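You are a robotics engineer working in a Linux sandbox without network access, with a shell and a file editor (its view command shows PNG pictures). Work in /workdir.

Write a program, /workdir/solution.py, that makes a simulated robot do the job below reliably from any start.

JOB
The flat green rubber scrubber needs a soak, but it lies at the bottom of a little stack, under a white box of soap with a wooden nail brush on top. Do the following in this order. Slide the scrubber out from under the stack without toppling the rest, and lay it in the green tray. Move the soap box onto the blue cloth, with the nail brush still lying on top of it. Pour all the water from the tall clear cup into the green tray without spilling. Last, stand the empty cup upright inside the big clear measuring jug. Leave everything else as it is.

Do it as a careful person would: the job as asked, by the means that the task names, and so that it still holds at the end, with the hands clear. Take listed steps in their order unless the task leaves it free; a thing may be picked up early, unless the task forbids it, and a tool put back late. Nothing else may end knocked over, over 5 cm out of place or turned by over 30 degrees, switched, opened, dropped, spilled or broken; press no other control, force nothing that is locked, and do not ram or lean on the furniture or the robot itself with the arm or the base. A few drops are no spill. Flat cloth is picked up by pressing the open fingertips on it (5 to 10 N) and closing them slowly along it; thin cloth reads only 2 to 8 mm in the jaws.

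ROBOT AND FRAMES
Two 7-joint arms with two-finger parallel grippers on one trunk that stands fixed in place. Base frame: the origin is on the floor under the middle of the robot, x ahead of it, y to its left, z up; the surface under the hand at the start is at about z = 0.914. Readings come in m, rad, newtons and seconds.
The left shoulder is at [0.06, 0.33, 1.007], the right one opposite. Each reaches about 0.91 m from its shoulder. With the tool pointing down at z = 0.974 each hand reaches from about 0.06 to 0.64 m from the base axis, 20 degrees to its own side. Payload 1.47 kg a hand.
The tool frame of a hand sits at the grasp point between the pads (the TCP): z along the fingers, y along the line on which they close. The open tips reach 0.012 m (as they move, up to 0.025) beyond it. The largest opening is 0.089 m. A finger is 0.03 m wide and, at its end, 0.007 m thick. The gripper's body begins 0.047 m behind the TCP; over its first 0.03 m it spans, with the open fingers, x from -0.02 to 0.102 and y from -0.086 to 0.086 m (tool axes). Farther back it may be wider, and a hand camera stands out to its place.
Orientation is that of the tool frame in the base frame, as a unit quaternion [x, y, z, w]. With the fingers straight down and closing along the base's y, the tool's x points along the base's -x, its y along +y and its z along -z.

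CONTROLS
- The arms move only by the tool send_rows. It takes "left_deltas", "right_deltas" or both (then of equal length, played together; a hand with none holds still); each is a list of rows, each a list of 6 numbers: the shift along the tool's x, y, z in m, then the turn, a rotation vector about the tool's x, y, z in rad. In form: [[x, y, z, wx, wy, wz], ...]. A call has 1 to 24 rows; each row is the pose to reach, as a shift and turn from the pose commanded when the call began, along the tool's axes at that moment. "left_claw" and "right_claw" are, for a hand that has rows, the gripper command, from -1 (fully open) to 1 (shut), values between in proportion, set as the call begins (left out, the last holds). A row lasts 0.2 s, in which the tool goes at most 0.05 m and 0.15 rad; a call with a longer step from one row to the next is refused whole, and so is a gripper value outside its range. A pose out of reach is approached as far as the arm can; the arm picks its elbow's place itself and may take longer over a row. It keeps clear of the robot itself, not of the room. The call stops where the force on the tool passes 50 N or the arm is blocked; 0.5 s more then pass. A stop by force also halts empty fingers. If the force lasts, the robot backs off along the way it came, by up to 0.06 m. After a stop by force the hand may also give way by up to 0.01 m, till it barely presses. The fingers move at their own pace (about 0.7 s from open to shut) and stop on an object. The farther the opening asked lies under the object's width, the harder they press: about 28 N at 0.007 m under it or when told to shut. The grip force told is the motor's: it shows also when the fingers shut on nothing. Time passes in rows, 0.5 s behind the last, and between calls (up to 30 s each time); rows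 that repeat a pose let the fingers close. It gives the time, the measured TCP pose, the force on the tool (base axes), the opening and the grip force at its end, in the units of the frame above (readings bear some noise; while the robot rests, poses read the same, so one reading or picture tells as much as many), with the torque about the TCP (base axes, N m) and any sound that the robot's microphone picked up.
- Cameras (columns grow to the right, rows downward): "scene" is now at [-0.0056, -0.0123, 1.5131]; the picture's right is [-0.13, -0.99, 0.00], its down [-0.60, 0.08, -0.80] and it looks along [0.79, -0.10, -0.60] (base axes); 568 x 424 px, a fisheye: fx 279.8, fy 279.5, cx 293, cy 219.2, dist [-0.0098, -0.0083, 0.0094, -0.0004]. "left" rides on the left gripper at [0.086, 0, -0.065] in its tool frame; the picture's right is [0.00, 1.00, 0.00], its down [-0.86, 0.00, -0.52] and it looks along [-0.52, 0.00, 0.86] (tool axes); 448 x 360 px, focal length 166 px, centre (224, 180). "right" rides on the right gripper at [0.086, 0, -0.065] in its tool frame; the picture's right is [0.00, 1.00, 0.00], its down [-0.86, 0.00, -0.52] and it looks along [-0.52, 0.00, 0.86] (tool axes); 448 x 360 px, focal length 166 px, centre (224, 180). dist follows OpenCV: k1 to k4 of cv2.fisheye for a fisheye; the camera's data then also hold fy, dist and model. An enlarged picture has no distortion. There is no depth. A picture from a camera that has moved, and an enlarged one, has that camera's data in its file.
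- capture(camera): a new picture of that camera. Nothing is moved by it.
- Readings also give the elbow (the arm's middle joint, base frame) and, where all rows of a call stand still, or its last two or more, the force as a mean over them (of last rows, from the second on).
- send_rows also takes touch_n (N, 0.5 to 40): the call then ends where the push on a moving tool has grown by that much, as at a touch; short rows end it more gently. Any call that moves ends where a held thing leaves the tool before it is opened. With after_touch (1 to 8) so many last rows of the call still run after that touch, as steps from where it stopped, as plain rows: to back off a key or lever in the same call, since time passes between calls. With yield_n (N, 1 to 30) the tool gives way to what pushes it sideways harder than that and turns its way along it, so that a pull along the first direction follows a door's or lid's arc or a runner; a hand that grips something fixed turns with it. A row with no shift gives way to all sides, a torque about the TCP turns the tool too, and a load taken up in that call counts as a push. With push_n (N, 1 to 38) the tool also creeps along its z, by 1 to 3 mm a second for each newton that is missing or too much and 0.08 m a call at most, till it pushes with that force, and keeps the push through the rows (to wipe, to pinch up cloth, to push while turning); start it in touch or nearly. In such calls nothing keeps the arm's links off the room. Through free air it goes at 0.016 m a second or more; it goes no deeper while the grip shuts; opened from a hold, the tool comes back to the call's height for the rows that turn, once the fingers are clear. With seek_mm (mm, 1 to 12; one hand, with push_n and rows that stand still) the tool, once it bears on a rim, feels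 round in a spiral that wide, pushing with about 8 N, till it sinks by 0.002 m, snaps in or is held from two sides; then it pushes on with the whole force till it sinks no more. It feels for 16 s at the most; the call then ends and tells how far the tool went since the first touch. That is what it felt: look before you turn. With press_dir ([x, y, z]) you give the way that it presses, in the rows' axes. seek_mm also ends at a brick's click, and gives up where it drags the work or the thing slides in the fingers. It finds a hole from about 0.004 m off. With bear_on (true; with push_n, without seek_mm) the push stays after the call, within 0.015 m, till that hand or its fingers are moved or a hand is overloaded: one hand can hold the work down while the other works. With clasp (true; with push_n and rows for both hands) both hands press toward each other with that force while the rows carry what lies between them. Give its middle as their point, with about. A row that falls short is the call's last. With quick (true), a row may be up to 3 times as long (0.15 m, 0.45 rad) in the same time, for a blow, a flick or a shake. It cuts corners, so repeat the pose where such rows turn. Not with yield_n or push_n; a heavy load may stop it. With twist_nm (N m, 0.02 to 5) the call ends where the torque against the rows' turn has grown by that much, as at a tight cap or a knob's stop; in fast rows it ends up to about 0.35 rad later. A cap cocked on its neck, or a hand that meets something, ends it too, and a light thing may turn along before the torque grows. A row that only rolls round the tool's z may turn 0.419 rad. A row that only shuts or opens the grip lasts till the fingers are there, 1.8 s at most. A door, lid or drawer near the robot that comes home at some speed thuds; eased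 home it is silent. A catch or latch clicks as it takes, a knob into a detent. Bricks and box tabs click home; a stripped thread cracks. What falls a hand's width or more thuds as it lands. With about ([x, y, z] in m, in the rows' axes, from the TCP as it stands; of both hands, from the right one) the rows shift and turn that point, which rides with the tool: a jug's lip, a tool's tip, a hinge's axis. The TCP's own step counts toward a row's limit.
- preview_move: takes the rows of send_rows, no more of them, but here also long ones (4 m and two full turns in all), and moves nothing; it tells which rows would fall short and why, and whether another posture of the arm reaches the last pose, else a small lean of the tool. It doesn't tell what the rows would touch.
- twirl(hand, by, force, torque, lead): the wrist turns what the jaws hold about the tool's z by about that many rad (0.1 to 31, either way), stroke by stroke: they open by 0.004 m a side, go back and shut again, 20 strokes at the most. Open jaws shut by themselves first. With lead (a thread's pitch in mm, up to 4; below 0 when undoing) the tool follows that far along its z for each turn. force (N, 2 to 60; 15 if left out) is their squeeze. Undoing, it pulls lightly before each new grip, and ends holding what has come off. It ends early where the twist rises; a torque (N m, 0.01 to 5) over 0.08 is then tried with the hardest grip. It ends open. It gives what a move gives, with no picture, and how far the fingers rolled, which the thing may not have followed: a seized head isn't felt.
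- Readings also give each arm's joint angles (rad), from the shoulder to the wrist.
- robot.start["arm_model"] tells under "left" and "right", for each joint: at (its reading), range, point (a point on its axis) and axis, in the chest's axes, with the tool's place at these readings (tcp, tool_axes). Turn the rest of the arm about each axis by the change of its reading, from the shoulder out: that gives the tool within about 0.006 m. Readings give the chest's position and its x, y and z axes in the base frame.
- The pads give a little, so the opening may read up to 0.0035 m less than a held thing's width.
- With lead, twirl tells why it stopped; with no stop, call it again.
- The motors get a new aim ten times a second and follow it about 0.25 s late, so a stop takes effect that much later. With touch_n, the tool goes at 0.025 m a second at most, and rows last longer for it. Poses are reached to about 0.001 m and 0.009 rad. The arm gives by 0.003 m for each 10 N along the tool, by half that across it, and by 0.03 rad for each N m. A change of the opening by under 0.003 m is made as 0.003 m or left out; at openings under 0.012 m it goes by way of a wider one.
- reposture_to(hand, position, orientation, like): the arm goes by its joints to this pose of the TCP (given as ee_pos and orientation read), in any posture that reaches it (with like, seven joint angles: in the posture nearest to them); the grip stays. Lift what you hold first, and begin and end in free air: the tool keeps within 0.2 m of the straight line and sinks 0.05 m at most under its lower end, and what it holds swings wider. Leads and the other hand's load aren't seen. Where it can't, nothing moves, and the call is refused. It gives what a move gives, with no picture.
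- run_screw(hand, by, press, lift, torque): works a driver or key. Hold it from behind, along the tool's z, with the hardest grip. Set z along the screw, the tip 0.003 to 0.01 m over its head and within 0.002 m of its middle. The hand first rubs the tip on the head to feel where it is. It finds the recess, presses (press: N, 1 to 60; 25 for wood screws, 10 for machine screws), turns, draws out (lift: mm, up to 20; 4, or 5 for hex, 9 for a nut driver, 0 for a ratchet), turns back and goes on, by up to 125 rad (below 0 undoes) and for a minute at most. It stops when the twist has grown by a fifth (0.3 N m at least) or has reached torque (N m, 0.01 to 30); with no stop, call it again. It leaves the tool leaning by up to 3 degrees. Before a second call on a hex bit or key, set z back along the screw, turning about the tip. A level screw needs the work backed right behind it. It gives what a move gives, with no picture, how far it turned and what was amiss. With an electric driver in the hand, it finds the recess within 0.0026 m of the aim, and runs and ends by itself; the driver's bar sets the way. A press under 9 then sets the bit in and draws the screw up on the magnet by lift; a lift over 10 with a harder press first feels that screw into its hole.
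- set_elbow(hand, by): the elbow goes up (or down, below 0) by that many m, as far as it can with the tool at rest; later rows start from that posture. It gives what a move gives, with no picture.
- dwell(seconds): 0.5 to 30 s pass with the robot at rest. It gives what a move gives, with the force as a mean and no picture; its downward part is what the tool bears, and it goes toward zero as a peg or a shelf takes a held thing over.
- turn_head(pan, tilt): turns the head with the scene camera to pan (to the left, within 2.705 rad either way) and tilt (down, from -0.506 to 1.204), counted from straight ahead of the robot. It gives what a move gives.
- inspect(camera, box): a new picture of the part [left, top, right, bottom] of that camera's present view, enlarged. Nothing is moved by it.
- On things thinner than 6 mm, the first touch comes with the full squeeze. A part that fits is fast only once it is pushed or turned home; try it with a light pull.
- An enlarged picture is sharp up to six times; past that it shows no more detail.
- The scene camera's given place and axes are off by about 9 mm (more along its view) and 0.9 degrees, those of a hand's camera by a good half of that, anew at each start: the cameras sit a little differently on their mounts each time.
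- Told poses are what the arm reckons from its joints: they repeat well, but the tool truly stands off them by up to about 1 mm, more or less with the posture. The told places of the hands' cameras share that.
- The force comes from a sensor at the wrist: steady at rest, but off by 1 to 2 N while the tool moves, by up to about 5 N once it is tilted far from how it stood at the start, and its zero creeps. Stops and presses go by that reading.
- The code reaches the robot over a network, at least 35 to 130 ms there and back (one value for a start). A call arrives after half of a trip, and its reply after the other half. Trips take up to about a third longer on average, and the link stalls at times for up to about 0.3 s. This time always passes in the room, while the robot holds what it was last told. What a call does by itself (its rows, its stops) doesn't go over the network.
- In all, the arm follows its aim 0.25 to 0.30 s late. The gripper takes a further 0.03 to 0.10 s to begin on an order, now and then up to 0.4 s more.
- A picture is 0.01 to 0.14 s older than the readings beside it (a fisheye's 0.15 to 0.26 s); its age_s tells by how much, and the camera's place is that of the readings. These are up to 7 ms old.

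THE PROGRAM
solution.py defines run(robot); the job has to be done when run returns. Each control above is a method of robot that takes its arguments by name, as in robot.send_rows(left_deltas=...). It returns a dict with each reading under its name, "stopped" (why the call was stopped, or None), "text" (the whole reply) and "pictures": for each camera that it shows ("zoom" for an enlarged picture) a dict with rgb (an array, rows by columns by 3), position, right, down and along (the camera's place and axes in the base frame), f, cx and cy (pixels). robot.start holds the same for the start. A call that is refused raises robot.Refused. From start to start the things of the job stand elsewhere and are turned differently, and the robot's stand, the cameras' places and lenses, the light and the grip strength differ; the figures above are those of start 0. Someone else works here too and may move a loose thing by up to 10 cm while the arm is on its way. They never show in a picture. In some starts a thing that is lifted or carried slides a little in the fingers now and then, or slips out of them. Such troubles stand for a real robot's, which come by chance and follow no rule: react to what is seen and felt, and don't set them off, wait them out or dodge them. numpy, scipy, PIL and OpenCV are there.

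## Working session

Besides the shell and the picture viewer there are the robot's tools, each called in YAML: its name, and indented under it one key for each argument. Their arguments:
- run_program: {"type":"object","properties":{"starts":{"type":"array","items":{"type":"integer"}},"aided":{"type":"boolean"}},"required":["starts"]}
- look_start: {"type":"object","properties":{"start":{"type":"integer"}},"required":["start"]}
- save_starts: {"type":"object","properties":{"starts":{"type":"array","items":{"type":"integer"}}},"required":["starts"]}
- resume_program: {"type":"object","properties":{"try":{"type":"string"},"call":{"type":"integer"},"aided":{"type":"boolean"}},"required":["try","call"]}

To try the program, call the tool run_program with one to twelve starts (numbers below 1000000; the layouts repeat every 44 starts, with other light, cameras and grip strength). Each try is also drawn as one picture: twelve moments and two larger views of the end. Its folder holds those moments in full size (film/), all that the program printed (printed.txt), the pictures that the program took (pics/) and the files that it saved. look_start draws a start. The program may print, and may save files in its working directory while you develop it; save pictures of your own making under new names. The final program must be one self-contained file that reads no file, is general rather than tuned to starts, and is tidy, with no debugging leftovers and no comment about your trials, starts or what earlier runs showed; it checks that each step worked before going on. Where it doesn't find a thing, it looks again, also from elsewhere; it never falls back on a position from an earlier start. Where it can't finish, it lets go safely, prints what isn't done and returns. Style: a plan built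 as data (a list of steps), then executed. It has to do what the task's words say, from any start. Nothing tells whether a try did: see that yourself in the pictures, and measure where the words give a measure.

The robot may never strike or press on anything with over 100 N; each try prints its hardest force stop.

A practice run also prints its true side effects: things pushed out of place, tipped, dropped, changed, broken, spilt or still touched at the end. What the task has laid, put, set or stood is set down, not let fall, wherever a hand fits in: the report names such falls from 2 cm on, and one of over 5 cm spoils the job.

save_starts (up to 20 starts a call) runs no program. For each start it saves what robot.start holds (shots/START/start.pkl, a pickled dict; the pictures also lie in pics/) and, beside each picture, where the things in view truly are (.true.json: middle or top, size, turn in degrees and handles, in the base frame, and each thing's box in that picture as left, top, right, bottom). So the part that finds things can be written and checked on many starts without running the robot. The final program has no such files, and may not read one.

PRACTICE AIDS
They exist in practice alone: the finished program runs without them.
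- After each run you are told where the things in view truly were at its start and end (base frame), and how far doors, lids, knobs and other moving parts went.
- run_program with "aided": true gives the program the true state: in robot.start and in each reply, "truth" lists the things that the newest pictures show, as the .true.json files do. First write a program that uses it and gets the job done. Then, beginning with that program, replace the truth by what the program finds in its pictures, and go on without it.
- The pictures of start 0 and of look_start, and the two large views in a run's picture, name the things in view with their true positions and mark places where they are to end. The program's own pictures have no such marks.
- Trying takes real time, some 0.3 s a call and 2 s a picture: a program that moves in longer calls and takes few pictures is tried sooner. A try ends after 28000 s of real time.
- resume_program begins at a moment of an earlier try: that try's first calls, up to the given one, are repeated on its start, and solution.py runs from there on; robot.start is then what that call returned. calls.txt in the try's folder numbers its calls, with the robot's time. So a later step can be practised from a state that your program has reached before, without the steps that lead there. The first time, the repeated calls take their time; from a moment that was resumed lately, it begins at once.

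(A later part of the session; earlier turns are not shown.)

```bash
cd /workdir; cat dev/p2_find.py
```

```text
def lift(flat, z):
    """Points in space from level places given as complex numbers."""
    return np.stack(np.broadcast_arrays(flat.real, flat.imag, z), -1)


def placed(poses, flat):
    return (poses[:, :1] + 1j * poses[:, 1:2]) + flat * np.exp(1j * np.radians(poses[:, 2:3]))


def around(pose, spans, steps):
    axes = [middle + step * np.arange(-round(span / step), round(span / step) + 1) for middle, span, step in zip(pose, spans, steps)]
    return np.stack(np.meshgrid(*axes, indexing="ij"), -1).reshape(-1, len(pose))


def scores_of(score, poses):
    return np.concatenate([score(poses[i:i + 2000]) for i in range(0, len(poses), 2000)])


def best_near(score, pose, spans, steps):
    poses = around(pose, spans, steps)
    return poses[scores_of(score, poses).argmax()]


def peaks(poses, scores, spacing, count):
    """The best poses that lie at least this far apart or are turned clearly differently."""
    found = []
    for _ in range(count):
        found.append(poses[scores.argmax()])
        alike = (np.linalg.norm(poses[:, :2] - found[-1][:2], axis=1) < spacing) & (np.abs(wrap(poses[:, 2] - found[-1][2])) < 20)
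        scores = np.where(alike, -np.inf, scores)
    return found


def showing(views, poses, z):
    """The views that show at least some of these places."""
    points = lift(placed(poses, np.zeros(1)), z)[::1 + len(poses) // 2000]
    return [view for view in views if view.sample(view.free, view.project(points)).any()]


def rounded(length, width, radius):
    """A rectangle with round corners whose length lies along y."""
    angles = np.radians(np.arange(0, 360, 15) + 7.5)
    way = np.column_stack([np.cos(angles), np.sin(angles)])
    return np.sign(way) * [width / 2 - radius, length / 2 - radius] + radius * way


class Prism:
    """An upright coloured shape: its outline (anticlockwise), the heights of the coloured part and its colour."""
    sure, origin, axes = 0.5, np.zeros(3), np.eye(3)

    def __init__(self, corners, low, high, hue, hue_span, saturation, period):
        ring = np.vstack([corners, corners[:1]])
        along = np.r_[0, np.cumsum(np.linalg.norm(np.diff(ring, axis=0), axis=1))]
        spots = np.linspace(0, along[-1], 96, endpoint=False)
        self.outline = np.interp(spots, along, ring[:, 0]) + 1j * np.interp(spots, along, ring[:, 1])
        self.normals = -1j * (np.roll(self.outline, -1) - np.roll(self.outline, 1))
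        self.normals /= np.abs(self.normals)
        self.size = np.abs(self.outline).max()
        self.low, self.high, self.period = low, high, period
        self.colour = (hue, hue_span, saturation)

    def filled(self, views, floor, poses):
        """How much of the colour there is about these places."""
        rings = np.abs(self.outline).min() * np.outer((0.45, 0.9), np.exp(2j * np.pi * np.arange(8) / 8)).ravel()
        points, found, seen = lift(placed(poses, rings), floor + self.high), 0, 0.2
        for view in views:
            free = view.sample(view.free, view.project(points))
            found, seen = found + (free * view.sample(view.coloured(*self.colour), view.project(points))).mean(1), seen + free.mean(1)
        return found / seen

    def edge(self, views, floor, gap, poses):
        """How much of the outline has the colour inside and not outside, and how much of it is in view."""
        every = 3 if gap > 0.004 else 1
        outline = placed(poses, self.outline[::every])
        normals = self.normals[::every] * np.exp(1j * np.radians(poses[:, 2:3]))
        found, seen = 0, 0
        for view in views:
            facing = (normals.conj() * (complex(*view.eye[:2]) - outline)).real > 0
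            z = floor + np.where(facing, self.low, self.high)
            inner, outer = (view.project(lift(outline + side * gap * normals, z)) for side in (-1, 1))
            free, colour = view.sample(view.free, inner) * view.sample(view.free, outer), view.coloured(*self.colour)
            found = found + (free * (view.sample(colour, inner) - view.sample(colour, outer))).mean(1)
            seen = seen + free.mean(1)
        return found, seen

    def search(self, views, floor, places):
        """The pose (x, y, degrees) about these places that suits the pictures best, and how well (0 to 1)."""
        def score(step):
            return lambda poses: self.edge(views, floor, max(step, 0.0012), poses)[0]

        def steps(step):
            return np.array([step, step, np.degrees(step / self.size)])

        guesses = peaks(places, scores_of(partial(self.filled, views, floor), places), 1.5 * self.size, 3)
        poses = np.vstack([around(guess, (0.6 * self.size, 0.6 * self.size, self.period / 2), steps(self.size / 10)) for guess in guesses])
        views = showing(views, poses, floor) or views
        fits = peaks(poses, scores_of(score(self.size / 10), poses), self.size / 2, 5)
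        for step in np.geomspace(self.size / 20, 0.0004, 5):
            fits = [best_near(score(step), pose, 3 * steps(step), steps(step)) for pose in fits]
        found, seen = self.edge(views, floor, max(0.003, self.size / 20), np.array(fits))
        best = found.argmax()
        return fits[best], found[best] / max(seen[best], 0.3)


def edge_strength(view, points):
    """The strength of a steady edge along short curves; points are poses by curves by samples by 3."""
    pixels = view.project(points)
    along = np.gradient(pixels, axis=2)
    across = np.stack([-along[..., 1], along[..., 0]], -1) / (np.linalg.norm(along, axis=-1, keepdims=True) + 1e-6)
    slopes = view.sample(view.slopes(), pixels.reshape(len(pixels), -1, 2)).reshape(pixels.shape)
    return np.abs(np.sum(slopes * across, -1).mean(2))


class Vessel:
    """A clear round shape that widens from its foot to its rim; a lying one has its mouth along its x."""
    sure = 0.5

    def __init__(self, foot, rim, height, lying=False):
        self.foot, self.rim, self.height, self.lying = foot, rim, height, lying
        self.period = 360 if lying else 1e-6
        self.axes = Rot.from_euler("y", lying * np.arctan2(height, rim - foot)).as_matrix()
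        self.origin = lying * np.array([-height / 2, 0, foot])

    def radius(self, z):
        return self.foot + (self.rim - self.foot) * z / self.height

    def frames(self, poses):
        """For each pose, the middle of the foot and the vessel's axes as rows."""
        turns = Rot.from_rotvec(np.outer(poses[:, 2], UP), degrees=True).as_matrix()
        return (poses * [1, 1, 0] + COUNTER * UP + turns @ self.origin)[:, None, None], (turns @ self.axes).transpose(0, 2, 1)[:, None]

    def facing(self, view, origins, axes):
        """The camera's bearing about the axis, the angle from there to the outline, and how slantwise it looks."""
        x, y, z = np.moveaxis((view.eye - origins) @ axes.swapaxes(2, 3), -1, 0)
        off = np.hypot(x, y)
        return (x + 1j * y) / off, np.arccos(np.clip(self.radius(z) / off, -1, 1)), off / z

    def veil(self, views, poses):
        """How much duller the counter's speckle is through both walls than beside them."""
        heights = np.linspace(0.08, 0.92, 8)[:, None] * self.height
        radii = self.radius(heights)
        origins, axes = self.frames(poses)
        sums = np.zeros((4, 2, len(poses)))
        for view in views:
            toward, edge, slant = self.facing(view, origins, axes)
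            parts = [(radii * np.exp(1j * edge * np.linspace(-0.72, 0.72, 7)), heights),
                     ((radii + [0.005, 0.012]) * np.exp(1j * edge), heights), ((radii + [0.005, 0.012]) * np.exp(-1j * edge), heights),
                     ((self.foot + np.array([[0.005], [0.012]])) * np.sign(slant) * np.exp(1j * edge * np.linspace(-0.8, 0.8, 5)),
                      -0.005 * self.lying)]
            for total, (flat, z) in zip(sums, parts):
                pixels = view.project(origins + lift(toward * flat, z) @ axes).reshape(len(poses), -1, 2)
                total += np.clip(np.abs(slant.ravel()) / 0.2 - 1.5, 0, 1) * view.sample(view.veil(), pixels).mean(1).T
        body = sums[0, 0] / (sums[0, 1] + 0.1)
        beside = (sums[1:, 0] + 0.05 * body) / (sums[1:, 1] + 0.1)
        return body - 0.5 * (beside.mean(0) + beside.max(0))

    def edges(self, views, poses):
        """How clearly the pictures show the rim, the sides and the foot."""
        heights = np.linspace(0, self.height, 36).reshape(3, 12)
        origins, axes = self.frames(poses)
        strengths = []
        for view in views:
            toward, edge, _ = self.facing(view, origins, axes)
            curves = [(self.rim * np.exp(2j * np.pi * np.arange(120).reshape(10, 12) / 120), self.height),
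                      (self.foot * np.exp(1j * np.linspace(-1.4, 1.4, 36).reshape(3, 12)), 0.003)]
            curves += [(self.radius(heights) * np.exp(1j * side * edge), heights) for side in (-1, 1)]
            points = origins + np.concatenate([lift(toward * flat, z) for flat, z in curves], 1) @ axes
            strengths.append(edge_strength(view, points).mean(1))
        return np.mean(strengths, 0)

    def rim_strength(self, views, floor, places):
        """How clearly one of the views shows the whole rim, with the vessel standing at the best of these places."""
        rims = lift(placed(places, self.rim * np.exp(2j * np.pi * np.arange(120) / 120)), floor + self.height)
        return max(np.median(edge_strength(view, rims.reshape(-1, 10, 12, 3)), 1).max() for view in views)

    def fit(self, views, guess):
        origins, axes = self.frames(guess[None])
        axis = (origins + np.outer(np.linspace(0, self.height, 5), UP) @ axes)[0]
        views = [view for view in views if view.sample(view.free, view.project(axis)).mean() > 0.5]
        if not views:
            return guess, 0.0
        for span, step in ((0.018, 0.003), (0.003, 0.001), (0.001, 0.0005)) if self.lying else ((0.018, 0.0012), (0.0012, 0.0004)):
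            guess = best_near(lambda poses: self.edges(views, poses) + 0.3 * self.veil(views, poses), guess,
                              (span, span, 800 * span * self.lying), (step, step, 1000 * step))
        return guess, (self.edges(views, guess[None])[0] + self.veil(views, guess[None])[0]) / 2

    def search(self, views, floor, places):
        """The pose that suits the pictures best, and how well, tried where the speckle is dullest."""
        if self.lying:
            places = (places[::3, None] + np.outer(np.arange(0, 360, 20), UP)).reshape(-1, 3)
        guesses = peaks(places, scores_of(partial(self.veil, views), places), 0.04, 4)
        guesses += [guess + 180 * UP for guess in guesses if self.lying]
        return max((self.fit(views, guess) for guess in guesses), key=lambda fit: fit[1])


SCRUBBER = Prism(np.array([(48.5, -1.4), (44.8, 4.7), (40, 8.4), (-32.2, 40.1), (-35.5, 40.4), (-38.8, 38), (-43.1, 24.8),
                           (-47.5, 9.5), (-48.8, -2.5), (-47.1, -14.6), (-42.7, -23.3), (-33.3, -32.1), (-21.3, -37.5),
                           (-7, -40.4), (7.2, -38.6), (21.4, -33.2), (32.4, -25.5), (41.8, -16.8), (47.2, -8)]) / 1000,
                 0.002, 0.012, 233, 9, 0.7, 360)
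BRUSH_ON_BOX = Prism(rounded(0.095, 0.036, 0.012), 0.053, 0.065, 304, 12, 0.36, 180)
TRAY = Prism(rounded(0.2, 0.15, 0.014), 0.004, 0.04, 193, 18, 0.14, 180)
CLOTH = Prism(rounded(0.265, 0.265, 0.004), 0.002, 0.004, 126, 12, 0.5, 90)
CUP = Vessel(0.027, 0.0364, 0.145)
FALLEN_CUP = Vessel(0.027, 0.0364, 0.145, lying=True)
JUG = Vessel(0.05, 0.0597, 0.145)
FLOOR_PLAN = ((0.2, 0.95), (-0.85, 0.85), 0.002)


def bare_counter(views):
    """Where views from different places agree on the speckle, so that nothing opaque lies there."""
    grains = [counter_grain(view, grid(*FLOOR_PLAN), FLOOR_PLAN[2]) for view in views]
    grains = [(np.tanh(grain / 0.03), bare) for grain, bare in grains]
    agreed, votes = 0, 0.2
    for (a, (grain_a, bare_a)), (b, (grain_b, bare_b)) in itertools.combinations(zip(views, grains), 2):
        if np.linalg.norm(a.eye - b.eye) > 0.1:
            match = blur(grain_a * grain_b, 4) / np.sqrt(blur(grain_a ** 2, 4) * blur(grain_b ** 2, 4) + 1e-4)
            agreed, votes = agreed + np.maximum(match, 0) ** 2 * (bare_a & bare_b), votes + (bare_a & bare_b)
    bare = cv2.morphologyEx((agreed / votes > 0.17).astype(np.uint8), cv2.MORPH_OPEN, np.ones((7, 7)))
    return cv2.morphologyEx(bare, cv2.MORPH_CLOSE, np.ones((11, 11)))
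```

```bash
cd /workdir; cat dev/p3_arm.py dev/p4_rig.py dev/p5_plan.py
```

```text
def skew(a):
    return np.array([[0, -a[2], a[1]], [a[2], 0, -a[0]], [-a[1], a[0], 0.0]])


def chain(link, start, end, radius, count):
    return [(link, *np.add(start, np.subtract(end, start) * t), radius) for t in np.linspace(0, 1, count)]


# Balls that cover the links of an arm that points straight up: link, place from the shoulder, radius.
LINK_BALLS = np.array(
    chain(1, (0, -0.03, 0), (0, 0.03, 0), 0.075, 2) + chain(1, (0, 0, 0.08), (0, 0, 0.22), 0.065, 3)
    + chain(2, (0.053, -0.035, 0.293), (0.053, 0.035, 0.293), 0.06, 2)
    + chain(3, (0.01, 0, 0.35), (-0.025, 0, 0.41), 0.06, 2) + chain(3, (-0.025, 0, 0.47), (-0.025, 0, 0.58), 0.052, 3)
    + chain(4, (-0.025, -0.03, 0.636), (-0.025, 0.03, 0.636), 0.05, 2)
    + chain(5, (-0.101, 0, 0.63), (-0.101, 0, 0.72), 0.045, 3) + chain(5, (-0.06, 0, 0.636), (-0.06, 0, 0.67), 0.045, 2))


def tip_reach(opening):
    """How far the fingertips stand out beyond the TCP."""
    return np.sqrt(0.055 ** 2 - (opening / 2 - 0.0082) ** 2) - 0.030


def hand_balls(opening):
    """Balls that cover a gripper with its camera, in the tool frame; the fingers come first."""
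    y, tip = opening / 2, tip_reach(opening)
    sides = (-1, 1)
    balls = [(x, s * (y + 0.0035), tip - back, 0.0035) for s in sides for x in (-0.0125, 0, 0.0125) for back in (0.003, 0.012)]
    balls += [(x, s * (y + 0.007), tip - back, 0.007) for s in sides for x in (-0.009, 0.009) for back in (0.022, 0.034)]
    balls += [(x, s * (y + 0.01), tip - 0.046, 0.009) for s in sides for x in (-0.007, 0.007)]
    for s in sides:
        balls += [(0, s * (y + 0.024), tip - 0.063, 0.011), (0, s * (0.046 + 0.68 * y), 1.4 * tip - 0.09, 0.011),
                  (0, s * (0.04 + 0.45 * y), 0.7 * tip - 0.093, 0.011), (0, s * 0.026, -0.08, 0.029), (0, s * 0.02, -0.113, 0.035)]
        balls += [(x, s * out, -0.059, 0.012) for x in (-0.012, 0.012) for out in (0.012, 0.041)]
    balls += [(0, 0, -0.155, 0.05), (-0.04, 0, -0.105, 0.026), (0.094, 0, -0.085, 0.022), (0.06, 0, -0.115, 0.011)]
    return np.array(balls)


FINGER_BALLS, SEEN_BALLS, HAND_BALLS = 24, 42, 46


class Arm:
    """Kinematics of one arm, for many postures at once."""

    def __init__(self, model, chest):
        self.ref = np.array(model["at"])
        self.low, self.high = np.array(model["range"]).T
        self.points = np.array(model["point"]) + chest
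        self.axes = np.array([unit(a) for a in model["axis"]])
        self.cross = np.array([skew(a) for a in self.axes])
        self.tcp = np.array(model["tcp"]) + chest
        self.tool = Rot.from_matrix(np.array(model["tool_axes"]).T).as_matrix()
        self.shoulder = self.points[0]
        turn, shift = self.links(np.zeros((1, 7)))
        self.ball_link = LINK_BALLS[:, 0].astype(int)
        upright = LINK_BALLS[:, 1:4] + self.shoulder - shift[0, self.ball_link]
        self.ball_place = np.einsum("bji,bj->bi", turn[0, self.ball_link], upright)

    def links(self, q):
        turn, shift = np.tile(np.eye(3), (len(q), 1, 1)), np.zeros((len(q), 3))
        turns, shifts = [], []
        for i, k in enumerate(self.cross):
            angle = (q[:, i] - self.ref[i])[:, None, None]
            after = turn @ (np.eye(3) + np.sin(angle) * k + (1 - np.cos(angle)) * (k @ k))
            turn, shift = after, shift + (turn - after) @ self.points[i]
            turns.append(turn)
            shifts.append(shift)
        return np.stack(turns, 1), np.stack(shifts, 1)

    def pose(self, q):
        turn, shift = self.links(q)
        return turn[:, 6] @ self.tcp + shift[:, 6], turn[:, 6] @ self.tool

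    def track(self, q, pos, rot, rounds=2):
        """The postures that the least joint motion from q gives at these poses, and by how much they miss."""
        for left in range(rounds, -1, -1):
            turn, shift = self.links(q)
            at = turn[:, 6] @ self.tcp + shift[:, 6]
            error = np.hstack([pos - at, Rot.from_matrix(rot @ (turn[:, 6] @ self.tool).transpose(0, 2, 1)).as_rotvec()])
            if not left:
                return q, np.linalg.norm(error * [1, 1, 1, 0.2, 0.2, 0.2], axis=1)
            axes = np.einsum("njab,jb->nja", turn, self.axes)
            points = np.einsum("njab,jb->nja", turn, self.points) + shift
            jac = np.concatenate([np.cross(axes, at[:, None] - points), axes], 2)
            step = (jac @ np.linalg.solve(jac.transpose(0, 2, 1) @ jac + 1e-4 * np.eye(6), error[..., None]))[..., 0]
            q = q + step / np.maximum(1, np.abs(step).max(1, keepdims=True) / 0.5)

    def balls(self, q, opening):
        """Middles and radii of the balls that cover the hand and then the links."""
        turn, shift = self.links(q)
        hand = hand_balls(opening)
        on_hand = np.einsum("nab,kb->nka", turn[:, 6], hand[:, :3] @ self.tool.T + self.tcp) + shift[:, 6, None]
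        on_links = np.einsum("nkab,kb->nka", turn[:, self.ball_link], self.ball_place) + shift[:, self.ball_link]
        return np.concatenate([on_hand, on_links], 1), np.r_[hand[:, 3], LINK_BALLS[:, 4]]

    def glide(self, q, pos, rot, step=0.025):
        """Yields the postures on the straight way from the postures q to these poses, and by how much they miss."""
        start, start_rot = self.pose(q)
        turn = Rot.from_matrix(rot @ start_rot.transpose(0, 2, 1)).as_rotvec()
        count = int(max(np.linalg.norm(pos - start, axis=1).max(), np.linalg.norm(turn, axis=1).max() / 6) / step) + 1
        for part in np.arange(1, count + 1) / count:
            q, miss = self.track(q, start + part * (pos - start), Rot.from_rotvec(part * turn).as_matrix() @ start_rot)
            yield q, miss

    def reach(self, q, pos, rot):
        """Postures like q at these poses, with the roll of the tool left to the last joint."""
        change = self.pose(q)[1].transpose(0, 2, 1) @ rot
        roll = np.arctan2(change[:, 1, 0] - change[:, 0, 1], change[:, 0, 0] + change[:, 1, 1])
        q = q + np.outer(roll * (self.axes[6] @ self.tool[:, 2]), np.eye(7)[6])
        for q, _ in self.glide(q, pos, rot, 0.04):
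            pass
        q = self.track(q, pos, rot, 4)[0]
        q[:, 6] = wrap(q[:, 6], 2 * np.pi)
        return q

    def swivels(self, q, angles):
        """Postures with the tool where q has it and the elbow swung to the sides."""
        pos, rot = self.pose(q[None])
        postures = np.tile(q, (len(angles), 1))
        for _ in range(20):
            postures[:, 0] += np.array(angles) / 10
            postures = self.track(postures, pos, rot)[0]
        return postures


HIGH = COUNTER + 0.26
HEAD = {"pan": 0.0, "tilt": 0.85}
HAND_CAMERA = np.array([0.086, 0, -0.065])
PALM_EDGE = np.array([-0.02, 0, -0.047])


def home(hand):
    return np.array([0.45, 0.44 * HANDS[hand], 1.22]), tool(0, 60)


def between(start, end, parts):
    turn = Rot.from_matrix(end[1] @ start[1].T).as_rotvec()
    return [(start[0] + part * (end[0] - start[0]), Rot.from_rotvec(part * turn).as_matrix() @ start[1]) for part in parts]


def row_count(start, end, pace):
    """The rows that a move needs at this pace, in metres a row; a turn may go three times as fast, in radians."""
    angle = Rot.from_matrix(end[1] @ start[1].T).magnitude()
    return int(max(np.linalg.norm(end[0] - start[0]), angle / 3) / pace) + 1


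class Rig:
    """The robot's controls in terms of the base frame."""

    def __init__(self, robot):
        self.robot = robot
        self.readings = dict(robot.start)
        self.arms = {hand: Arm(robot.start["arm_model"][hand], np.array(robot.start["chest position"])) for hand in HANDS}
        self.aims = {hand: self.pose(hand) for hand in HANDS}
        self.mounts = {camera: np.zeros(6) for camera in ("scene", *HANDS)}
        self.rested = False
        self.head_picture = None
        self.homes = {}
        for hand, arm in self.arms.items():
            pos, rot = home(hand)
            self.homes[hand] = arm.reach(np.array([[0, -0.62, 0, 2.07, 0, 1.18, 0]]), pos[None], rot[None])[0]

    def call(self, control, **arguments):
        try:
            reply = getattr(self.robot, control)(**arguments)
        except self.robot.Refused as refusal:
            raise Trouble(f"{control} was refused: {refusal}") from None
        self.readings.update(reply)
        self.rested = control in ("dwell", "capture", "inspect")
        return reply

    def pose(self, hand):
        return np.array(self.readings[f"{hand}_ee_pos"]), Rot.from_quat(self.readings[f"{hand}_orientation"]).as_matrix()

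    def joints(self, hand):
        return np.array(self.readings[f"{hand}_joint angles"])

    def width(self, hand):
        return self.readings[f"{hand}_grip_width"]

    def balls(self, hand):
        middles, radii = self.arms[hand].balls(self.joints(hand)[None], self.width(hand))
        return middles[0], radii

    def high_over(self, hand, point, rot, radius=0.52):
        """A place in free air over a point, drawn in so that the wrist is within this radius of the shoulder."""
        wrist = at_height(point - 0.3 * rot[:, 2] - self.arms[hand].shoulder, 0)
        return at_height(point - wrist * max(1 - radius / np.linalg.norm(wrist), 0), HIGH)

    def weight(self, hand):
        return -self.call("dwell", seconds=1.0)[f"{hand}_force"][2]

    def follow(self, hand, poses, touch=None):
        """Plays the poses as rows. Tells whether a touch ended them; any other stop is a trouble."""
        for first in range(0, len(poses), 24):
            (origin, axes), part = self.aims[hand], poses[first:first + 24]
            rows = [np.r_[(pos - origin) @ axes, Rot.from_matrix(axes.T @ rot).as_rotvec()].tolist() for pos, rot in part]
            stopped = self.call("send_rows", **{f"{hand}_deltas": rows}, **({"touch_n": touch} if touch else {}))["stopped"]
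            arrived = not stopped and np.linalg.norm(self.pose(hand)[0] - part[-1][0]) < 0.008
            self.aims[hand] = part[-1] if arrived else self.pose(hand)
            if touch and stopped and "as much as was asked" in stopped:
                return True
            if not arrived:
                raise Trouble(stopped or f"the {hand} hand fell short")
        return False

    def move(self, hand, pos, rot, pace=0.045, guard=None):
        """A straight move that starts and ends softly; with a guard it must not meet a push of that size."""
        start, end = self.aims[hand], (np.asarray(pos), rot)
        count = int(1.6 * row_count(start, end, pace)) + 1
        count = min(count, max(24, int(1.6 * row_count(start, end, 0.047)) + 1))
        if self.follow(hand, between(start, end, (1 - np.cos(np.pi * np.arange(1, count + 1) / count)) / 2), guard):
            raise Trouble(f"the {hand} hand met something")

    def sweep(self, hand, stops):
        """Goes through poses without halting; each stop is a position, axes and a pace."""
        poses = [self.aims[hand]]
        for pos, rot, pace in stops:
            count = row_count(poses[-1], (pos, rot), pace)
            poses += between(poses[-1], (pos, rot), np.arange(1, count + 1) / count)
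        self.follow(hand, poses[1:])

    def lower(self, hand, depth):
        """Goes down slowly until what is held touches; tells whether it did within this depth."""
        pos, rot = self.aims[hand]
        count = int(depth / 0.0015) + 1
        return self.follow(hand, [(pos - UP * depth * i / count, rot) for i in range(1, count + 1)], touch=3.0)

    def grip(self, hand, opening):
        claw = float(np.clip(1 - 2 * opening / WIDEST, -1, 1))
        self.call("send_rows", **{f"{hand}_deltas": [[0.0] * 6], f"{hand}_claw": claw})
        self.call("dwell", seconds=0.5)
        return self.width(hand)

    def swing(self, hand, pos, rot, posture):
        """Goes by the joints to a pose in free air."""
        stopped = self.call("reposture_to", hand=hand, position=[float(v) for v in pos],
                            orientation=Rot.from_matrix(rot).as_quat().tolist(), like=posture.tolist())["stopped"]
        self.aims[hand] = self.pose(hand) if stopped else (np.asarray(pos), rot)
        if stopped:
            raise Trouble(stopped)

    def parked(self, hand):
        return np.linalg.norm(self.pose(hand)[0] - home(hand)[0]) < 0.01

    def go_home(self, hand):
        if not self.parked(hand) or np.abs(self.joints(hand) - self.homes[hand]).max() > 0.1:
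            self.swing(hand, *home(hand), self.homes[hand])

    def face_counter(self):
        self.call("turn_head", **HEAD)
        self.call("dwell", seconds=0.5)
        self.head_picture = self.call("capture", camera="scene")["pictures"]["scene"]

    def look(self, camera, point=None, radius=0.2):
        """A view from a camera: the whole of a hand's picture, or the part within a radius of a point, enlarged."""
        if not self.rested:
            self.call("dwell", seconds=0.5)
        if point is None:
            picture = self.call("capture", camera=camera)["pictures"][camera]
        else:
            picture = self.call("inspect", camera=camera, box=self.box_around(camera, point, radius))["pictures"]["zoom"]
        view = View(camera, picture, self.mounts[camera])
        for hand in HANDS:
            middles, radii = self.balls(hand)
            view.hide(*((middles[:SEEN_BALLS], radii[:SEEN_BALLS]) if hand == camera else (middles, radii + 0.005)))
        return view

    def box_around(self, camera, point, radius):
        picture = self.head_picture if camera == "scene" else self.robot.start["pictures"][camera]
        size = np.array(np.shape(picture["rgb"])[1::-1])
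        eye, axes = np.array(picture["position"]), np.array([picture[axis] for axis in ("right", "down", "along")])
        if camera != "scene":
            then = Rot.from_quat(self.robot.start[f"{camera}_orientation"]).as_matrix()
            pos, rot = self.pose(camera)
            eye, axes = pos + rot @ HAND_CAMERA, axes @ then @ rot.T
        local = Rot.from_rotvec(self.mounts[camera][:3]).apply(axes @ (point - eye) - self.mounts[camera][3:])
        if picture.get("model") == "fisheye":
            off_axis = np.linalg.norm(local[:2]) + 1e-9
            slope, half = local[:2] / off_axis * np.arctan2(off_axis, local[2]), radius / np.linalg.norm(local) * np.ones(2)
        else:
            slope, half = local[:2] / max(local[2], 0.02), radius / max(local[2], 0.02) * size / size[1]
        half = np.clip(half * picture["f"], size / 12, size / 2)
        middle = np.clip([picture["cx"], picture["cy"]] + picture["f"] * slope, half, size - half)
        return [int(round(v)) for v in (*(middle - half), *(middle + half))]
def over(level, points, top):
    """The distance to an upright body from the level distance to its outline."""
    above = points[..., 2] - top
    return np.hypot(np.maximum(level, 0), np.maximum(above, 0)) + np.minimum(np.maximum(level, above), 0)


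@dataclass(frozen=True)
class Block:
    """An upright part of a thing, with a rounded rectangle for an outline; a hollow one is only a wall."""
    length: float
    width: float
    height: float
    corner: float
    hollow: bool = False

    def level(self, flat):
        x, y = np.abs(flat.real) - self.width / 2 + self.corner, np.abs(flat.imag) - self.length / 2 + self.corner
        return np.hypot(np.maximum(x, 0), np.maximum(y, 0)) + np.minimum(np.maximum(x, y), 0) - self.corner

    @cached_property
    def corners(self):
        ring = rounded(self.length, self.width, self.corner)[1::3]
        return np.array([(x, y, z) for x, y in ring for z in (0, self.height)])


@dataclass
class Thing:
    """A thing of the job, with where it was last seen and the height that it stands on."""
    look: object
    blocks: tuple
    deck: float = 0.0
    wanted: float = 0.02
    soft: bool = False
    floor: float = COUNTER
    pose: np.ndarray = None

    def base(self):
        return at_height(self.pose, self.floor)

    def spot(self, x, y, z):
        """A point given in the thing's own axes."""
        return self.base() + turn_z(self.pose[2]) @ [x, y, z]

    def frame(self):
        """The middle of the foot, and the axes that are level and upright when the thing stands."""
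        return self.spot(*self.look.origin), turn_z(self.pose[2]) @ self.look.axes

    def corners(self):
        return self.base() + np.vstack([block.corners for block in self.blocks]) @ turn_z(self.pose[2]).T

    def flat(self, points):
        return (points[..., 0] + 1j * points[..., 1] - complex(*self.pose[:2])) * np.exp(-1j * np.radians(self.pose[2]))

    def level(self, points):
        return np.minimum.reduce([block.level(self.flat(points)) for block in self.blocks])

    def distance(self, points):
        flat, distances = self.flat(points), []
        for block in self.blocks:
            level = block.level(flat)
            distances.append(over(np.abs(level + 0.001) - 0.001 if block.hollow else level, points, self.floor + block.height))
        return np.minimum.reduce(distances)


@dataclass(frozen=True)
class Balls:
    """A body covered by balls."""
    middles: np.ndarray
    radii: np.ndarray
    wanted, soft = 0.03, False

    def distance(self, points):
        gaps = cdist(points.reshape(-1, 3), self.middles) - self.radii
        return gaps.min(1).reshape(points.shape[:-1])


@dataclass(frozen=True)
class Clutter:
    """The low things about the counter that are no part of the job, as a map of level distances to them."""
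    gaps: np.ndarray
    wanted, soft = 0.015, True

    def level(self, points):
        cells = ((points[..., :2] - [FLOOR_PLAN[0][0], FLOOR_PLAN[1][0]]) / FLOOR_PLAN[2]).astype(int)
        cells = np.clip(cells, 0, np.array(self.gaps.shape) - 1)
        return self.gaps[cells[..., 0], cells[..., 1]]

    def distance(self, points):
        return over(self.level(points), points, COUNTER + 0.06)


class Room:
    """The counter, the walls beside and behind it, and the robot's mast and head."""
    wanted, soft = 0.025, False

    @staticmethod
    def distance(points):
        x, y, z = np.moveaxis(points, -1, 0)
        counter = np.hypot(np.maximum(0.22 - x, 0), np.maximum(z - COUNTER, 0)) + np.minimum(z - COUNTER, 0) * (x > 0.22)
        mast = np.hypot(x + 0.03, y) - np.where(z > 1.4, 0.11, 0.06)
        return np.minimum.reduce([counter, mast, 0.93 - x, y + 0.79])


@dataclass(frozen=True)
class Leg:
    """The end of a straight move; the fingers and what they hold may touch the bodies named."""
    pos: np.ndarray
    rot: np.ndarray
    touching: tuple = ()
    hold: "Hold" = None


class Hold:
    """How a thing sits in a hand: its foot, axes and corners in the tool frame."""

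    def __init__(self, name, thing, pos, rot, width):
        self.name, self.width = name, width
        foot, axes = thing.frame()
        self.foot, self.axes = (foot - pos) @ rot, rot.T @ axes
        self.corners = (thing.corners() - pos) @ rot

    def leg(self, foot, yaw, touching=(), tilt=np.eye(3), roll=0):
        """The move that brings the thing's foot to a point, upright unless it is tilted or the tool is rolled."""
        rot = turn_z(yaw) @ tilt @ self.axes.T @ turn_z(roll)
        return Leg(foot - rot @ self.foot, rot, touching, self)


class Planner:
    """Rehearses routes on a model of the arm and picks the one that keeps best clear of everything."""

    def __init__(self, rig):
        self.rig = rig
        self.seeds = {hand: arm.swivels(rig.homes[hand], (0, 0.3, -0.3, 0.65, -0.65)) for hand, arm in rig.arms.items()}

    def choose(self, hand, route_for, options, bodies, swing=False, strict=True):
        """The best of the options, which map the arguments of route_for to a cost, and the posture to swing to first.

        Unless strict, the least bad route is taken where none is clear."""
        if not options:
            raise NoWay(f"no place for the {hand} hand to go")
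        arm, now = self.rig.arms[hand], self.rig.joints(hand)
        bodies = {"room": Room, "other arm": Balls(*self.rig.balls(other_than(hand))), **bodies}
        seeds = self.seeds[hand] if swing else now[None]
        keys = [key for key in options for _ in seeds]
        routes = [route for route in (route_for(*key) for key in options) for _ in seeds]
        first = np.tile(seeds, (len(options), 1))
        wanted = {"reach": 0.002, "range": 0.3, "stretch": 0.4, "pace": 0.25, **{name: body.wanted for name, body in bodies.items()}}
        least = {name: np.full(len(keys), np.inf) for name in wanted}
        firm = [name for name in wanted if strict and not (name in bodies and bodies[name].soft)]
        alive = np.arange(len(keys))
        if swing:
            first = arm.reach(first, np.array([route[0].pos for route in routes]), np.array([route[0].rot for route in routes]))
            for part in np.linspace(0.2, 0.8, 4):
                self.measure(arm, now + part * (first - now), [route[0] for route in routes], bodies, least, alive)
        q = first
        for index in range(len(routes[0])):
            legs, before = [routes[i][index] for i in alive], q
            for q, miss in arm.glide(q, np.array([leg.pos for leg in legs]), np.array([leg.rot for leg in legs])):
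                self.measure(arm, q, legs, bodies, least, alive)
                for name, value in (("reach", 0.002 - miss), ("pace", 0.5 - np.abs(q - before).max(1)), ("stretch", q[:, 3] - 0.55),
                                    ("range", np.minimum(q - arm.low, arm.high - q).min(1) - 0.06)):
                    least[name][alive] = np.minimum(least[name][alive], value)
                before = q
            going = np.all([np.isfinite(q).all(1)] + [least[name][alive] > 0 for name in firm], 0)
            q, alive = q[going], alive[going]
            self.last = least, keys, index
            if not len(alive):
                raise NoWay(f"no clear way for the {hand} hand")
        costs = sum(np.maximum(1 - least[name][alive] / room, 0) ** 2 for name, room in wanted.items())
        costs = costs + [options[keys[i]] for i in alive] + 0.02 * np.abs(first[alive] - self.rig.homes[hand]).sum(1)
        best = alive[costs.argmin()]
        self.last = least, keys, best, costs.min(), len(alive), q[costs.argmin()]
        return keys[best], first[best]

    @staticmethod
    def measure(arm, q, legs, bodies, least, which):
        """Lowers the least clearances by those of these postures."""
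        hold, grasping = legs[0].hold, FINGER_BALLS
        points, radii = arm.balls(q, hold.width if hold else WIDEST)
        radii[HAND_BALLS:] += 0.008
        if hold:
            pos, rot = arm.pose(q)
            load = np.array([leg.hold.corners for leg in legs]) @ rot.transpose(0, 2, 1) + pos[:, None]
            points, radii = np.concatenate([load, points], 1), np.r_[np.zeros(len(hold.corners)), radii]
            grasping += len(hold.corners)
        for name, body in bodies.items():
            if not hold or name != hold.name:
                skip = grasping if name in legs[0].touching else 0
                least[name][which] = np.minimum(least[name][which], (body.distance(points[:, skip:]) - radii[skip:]).min(1))
```

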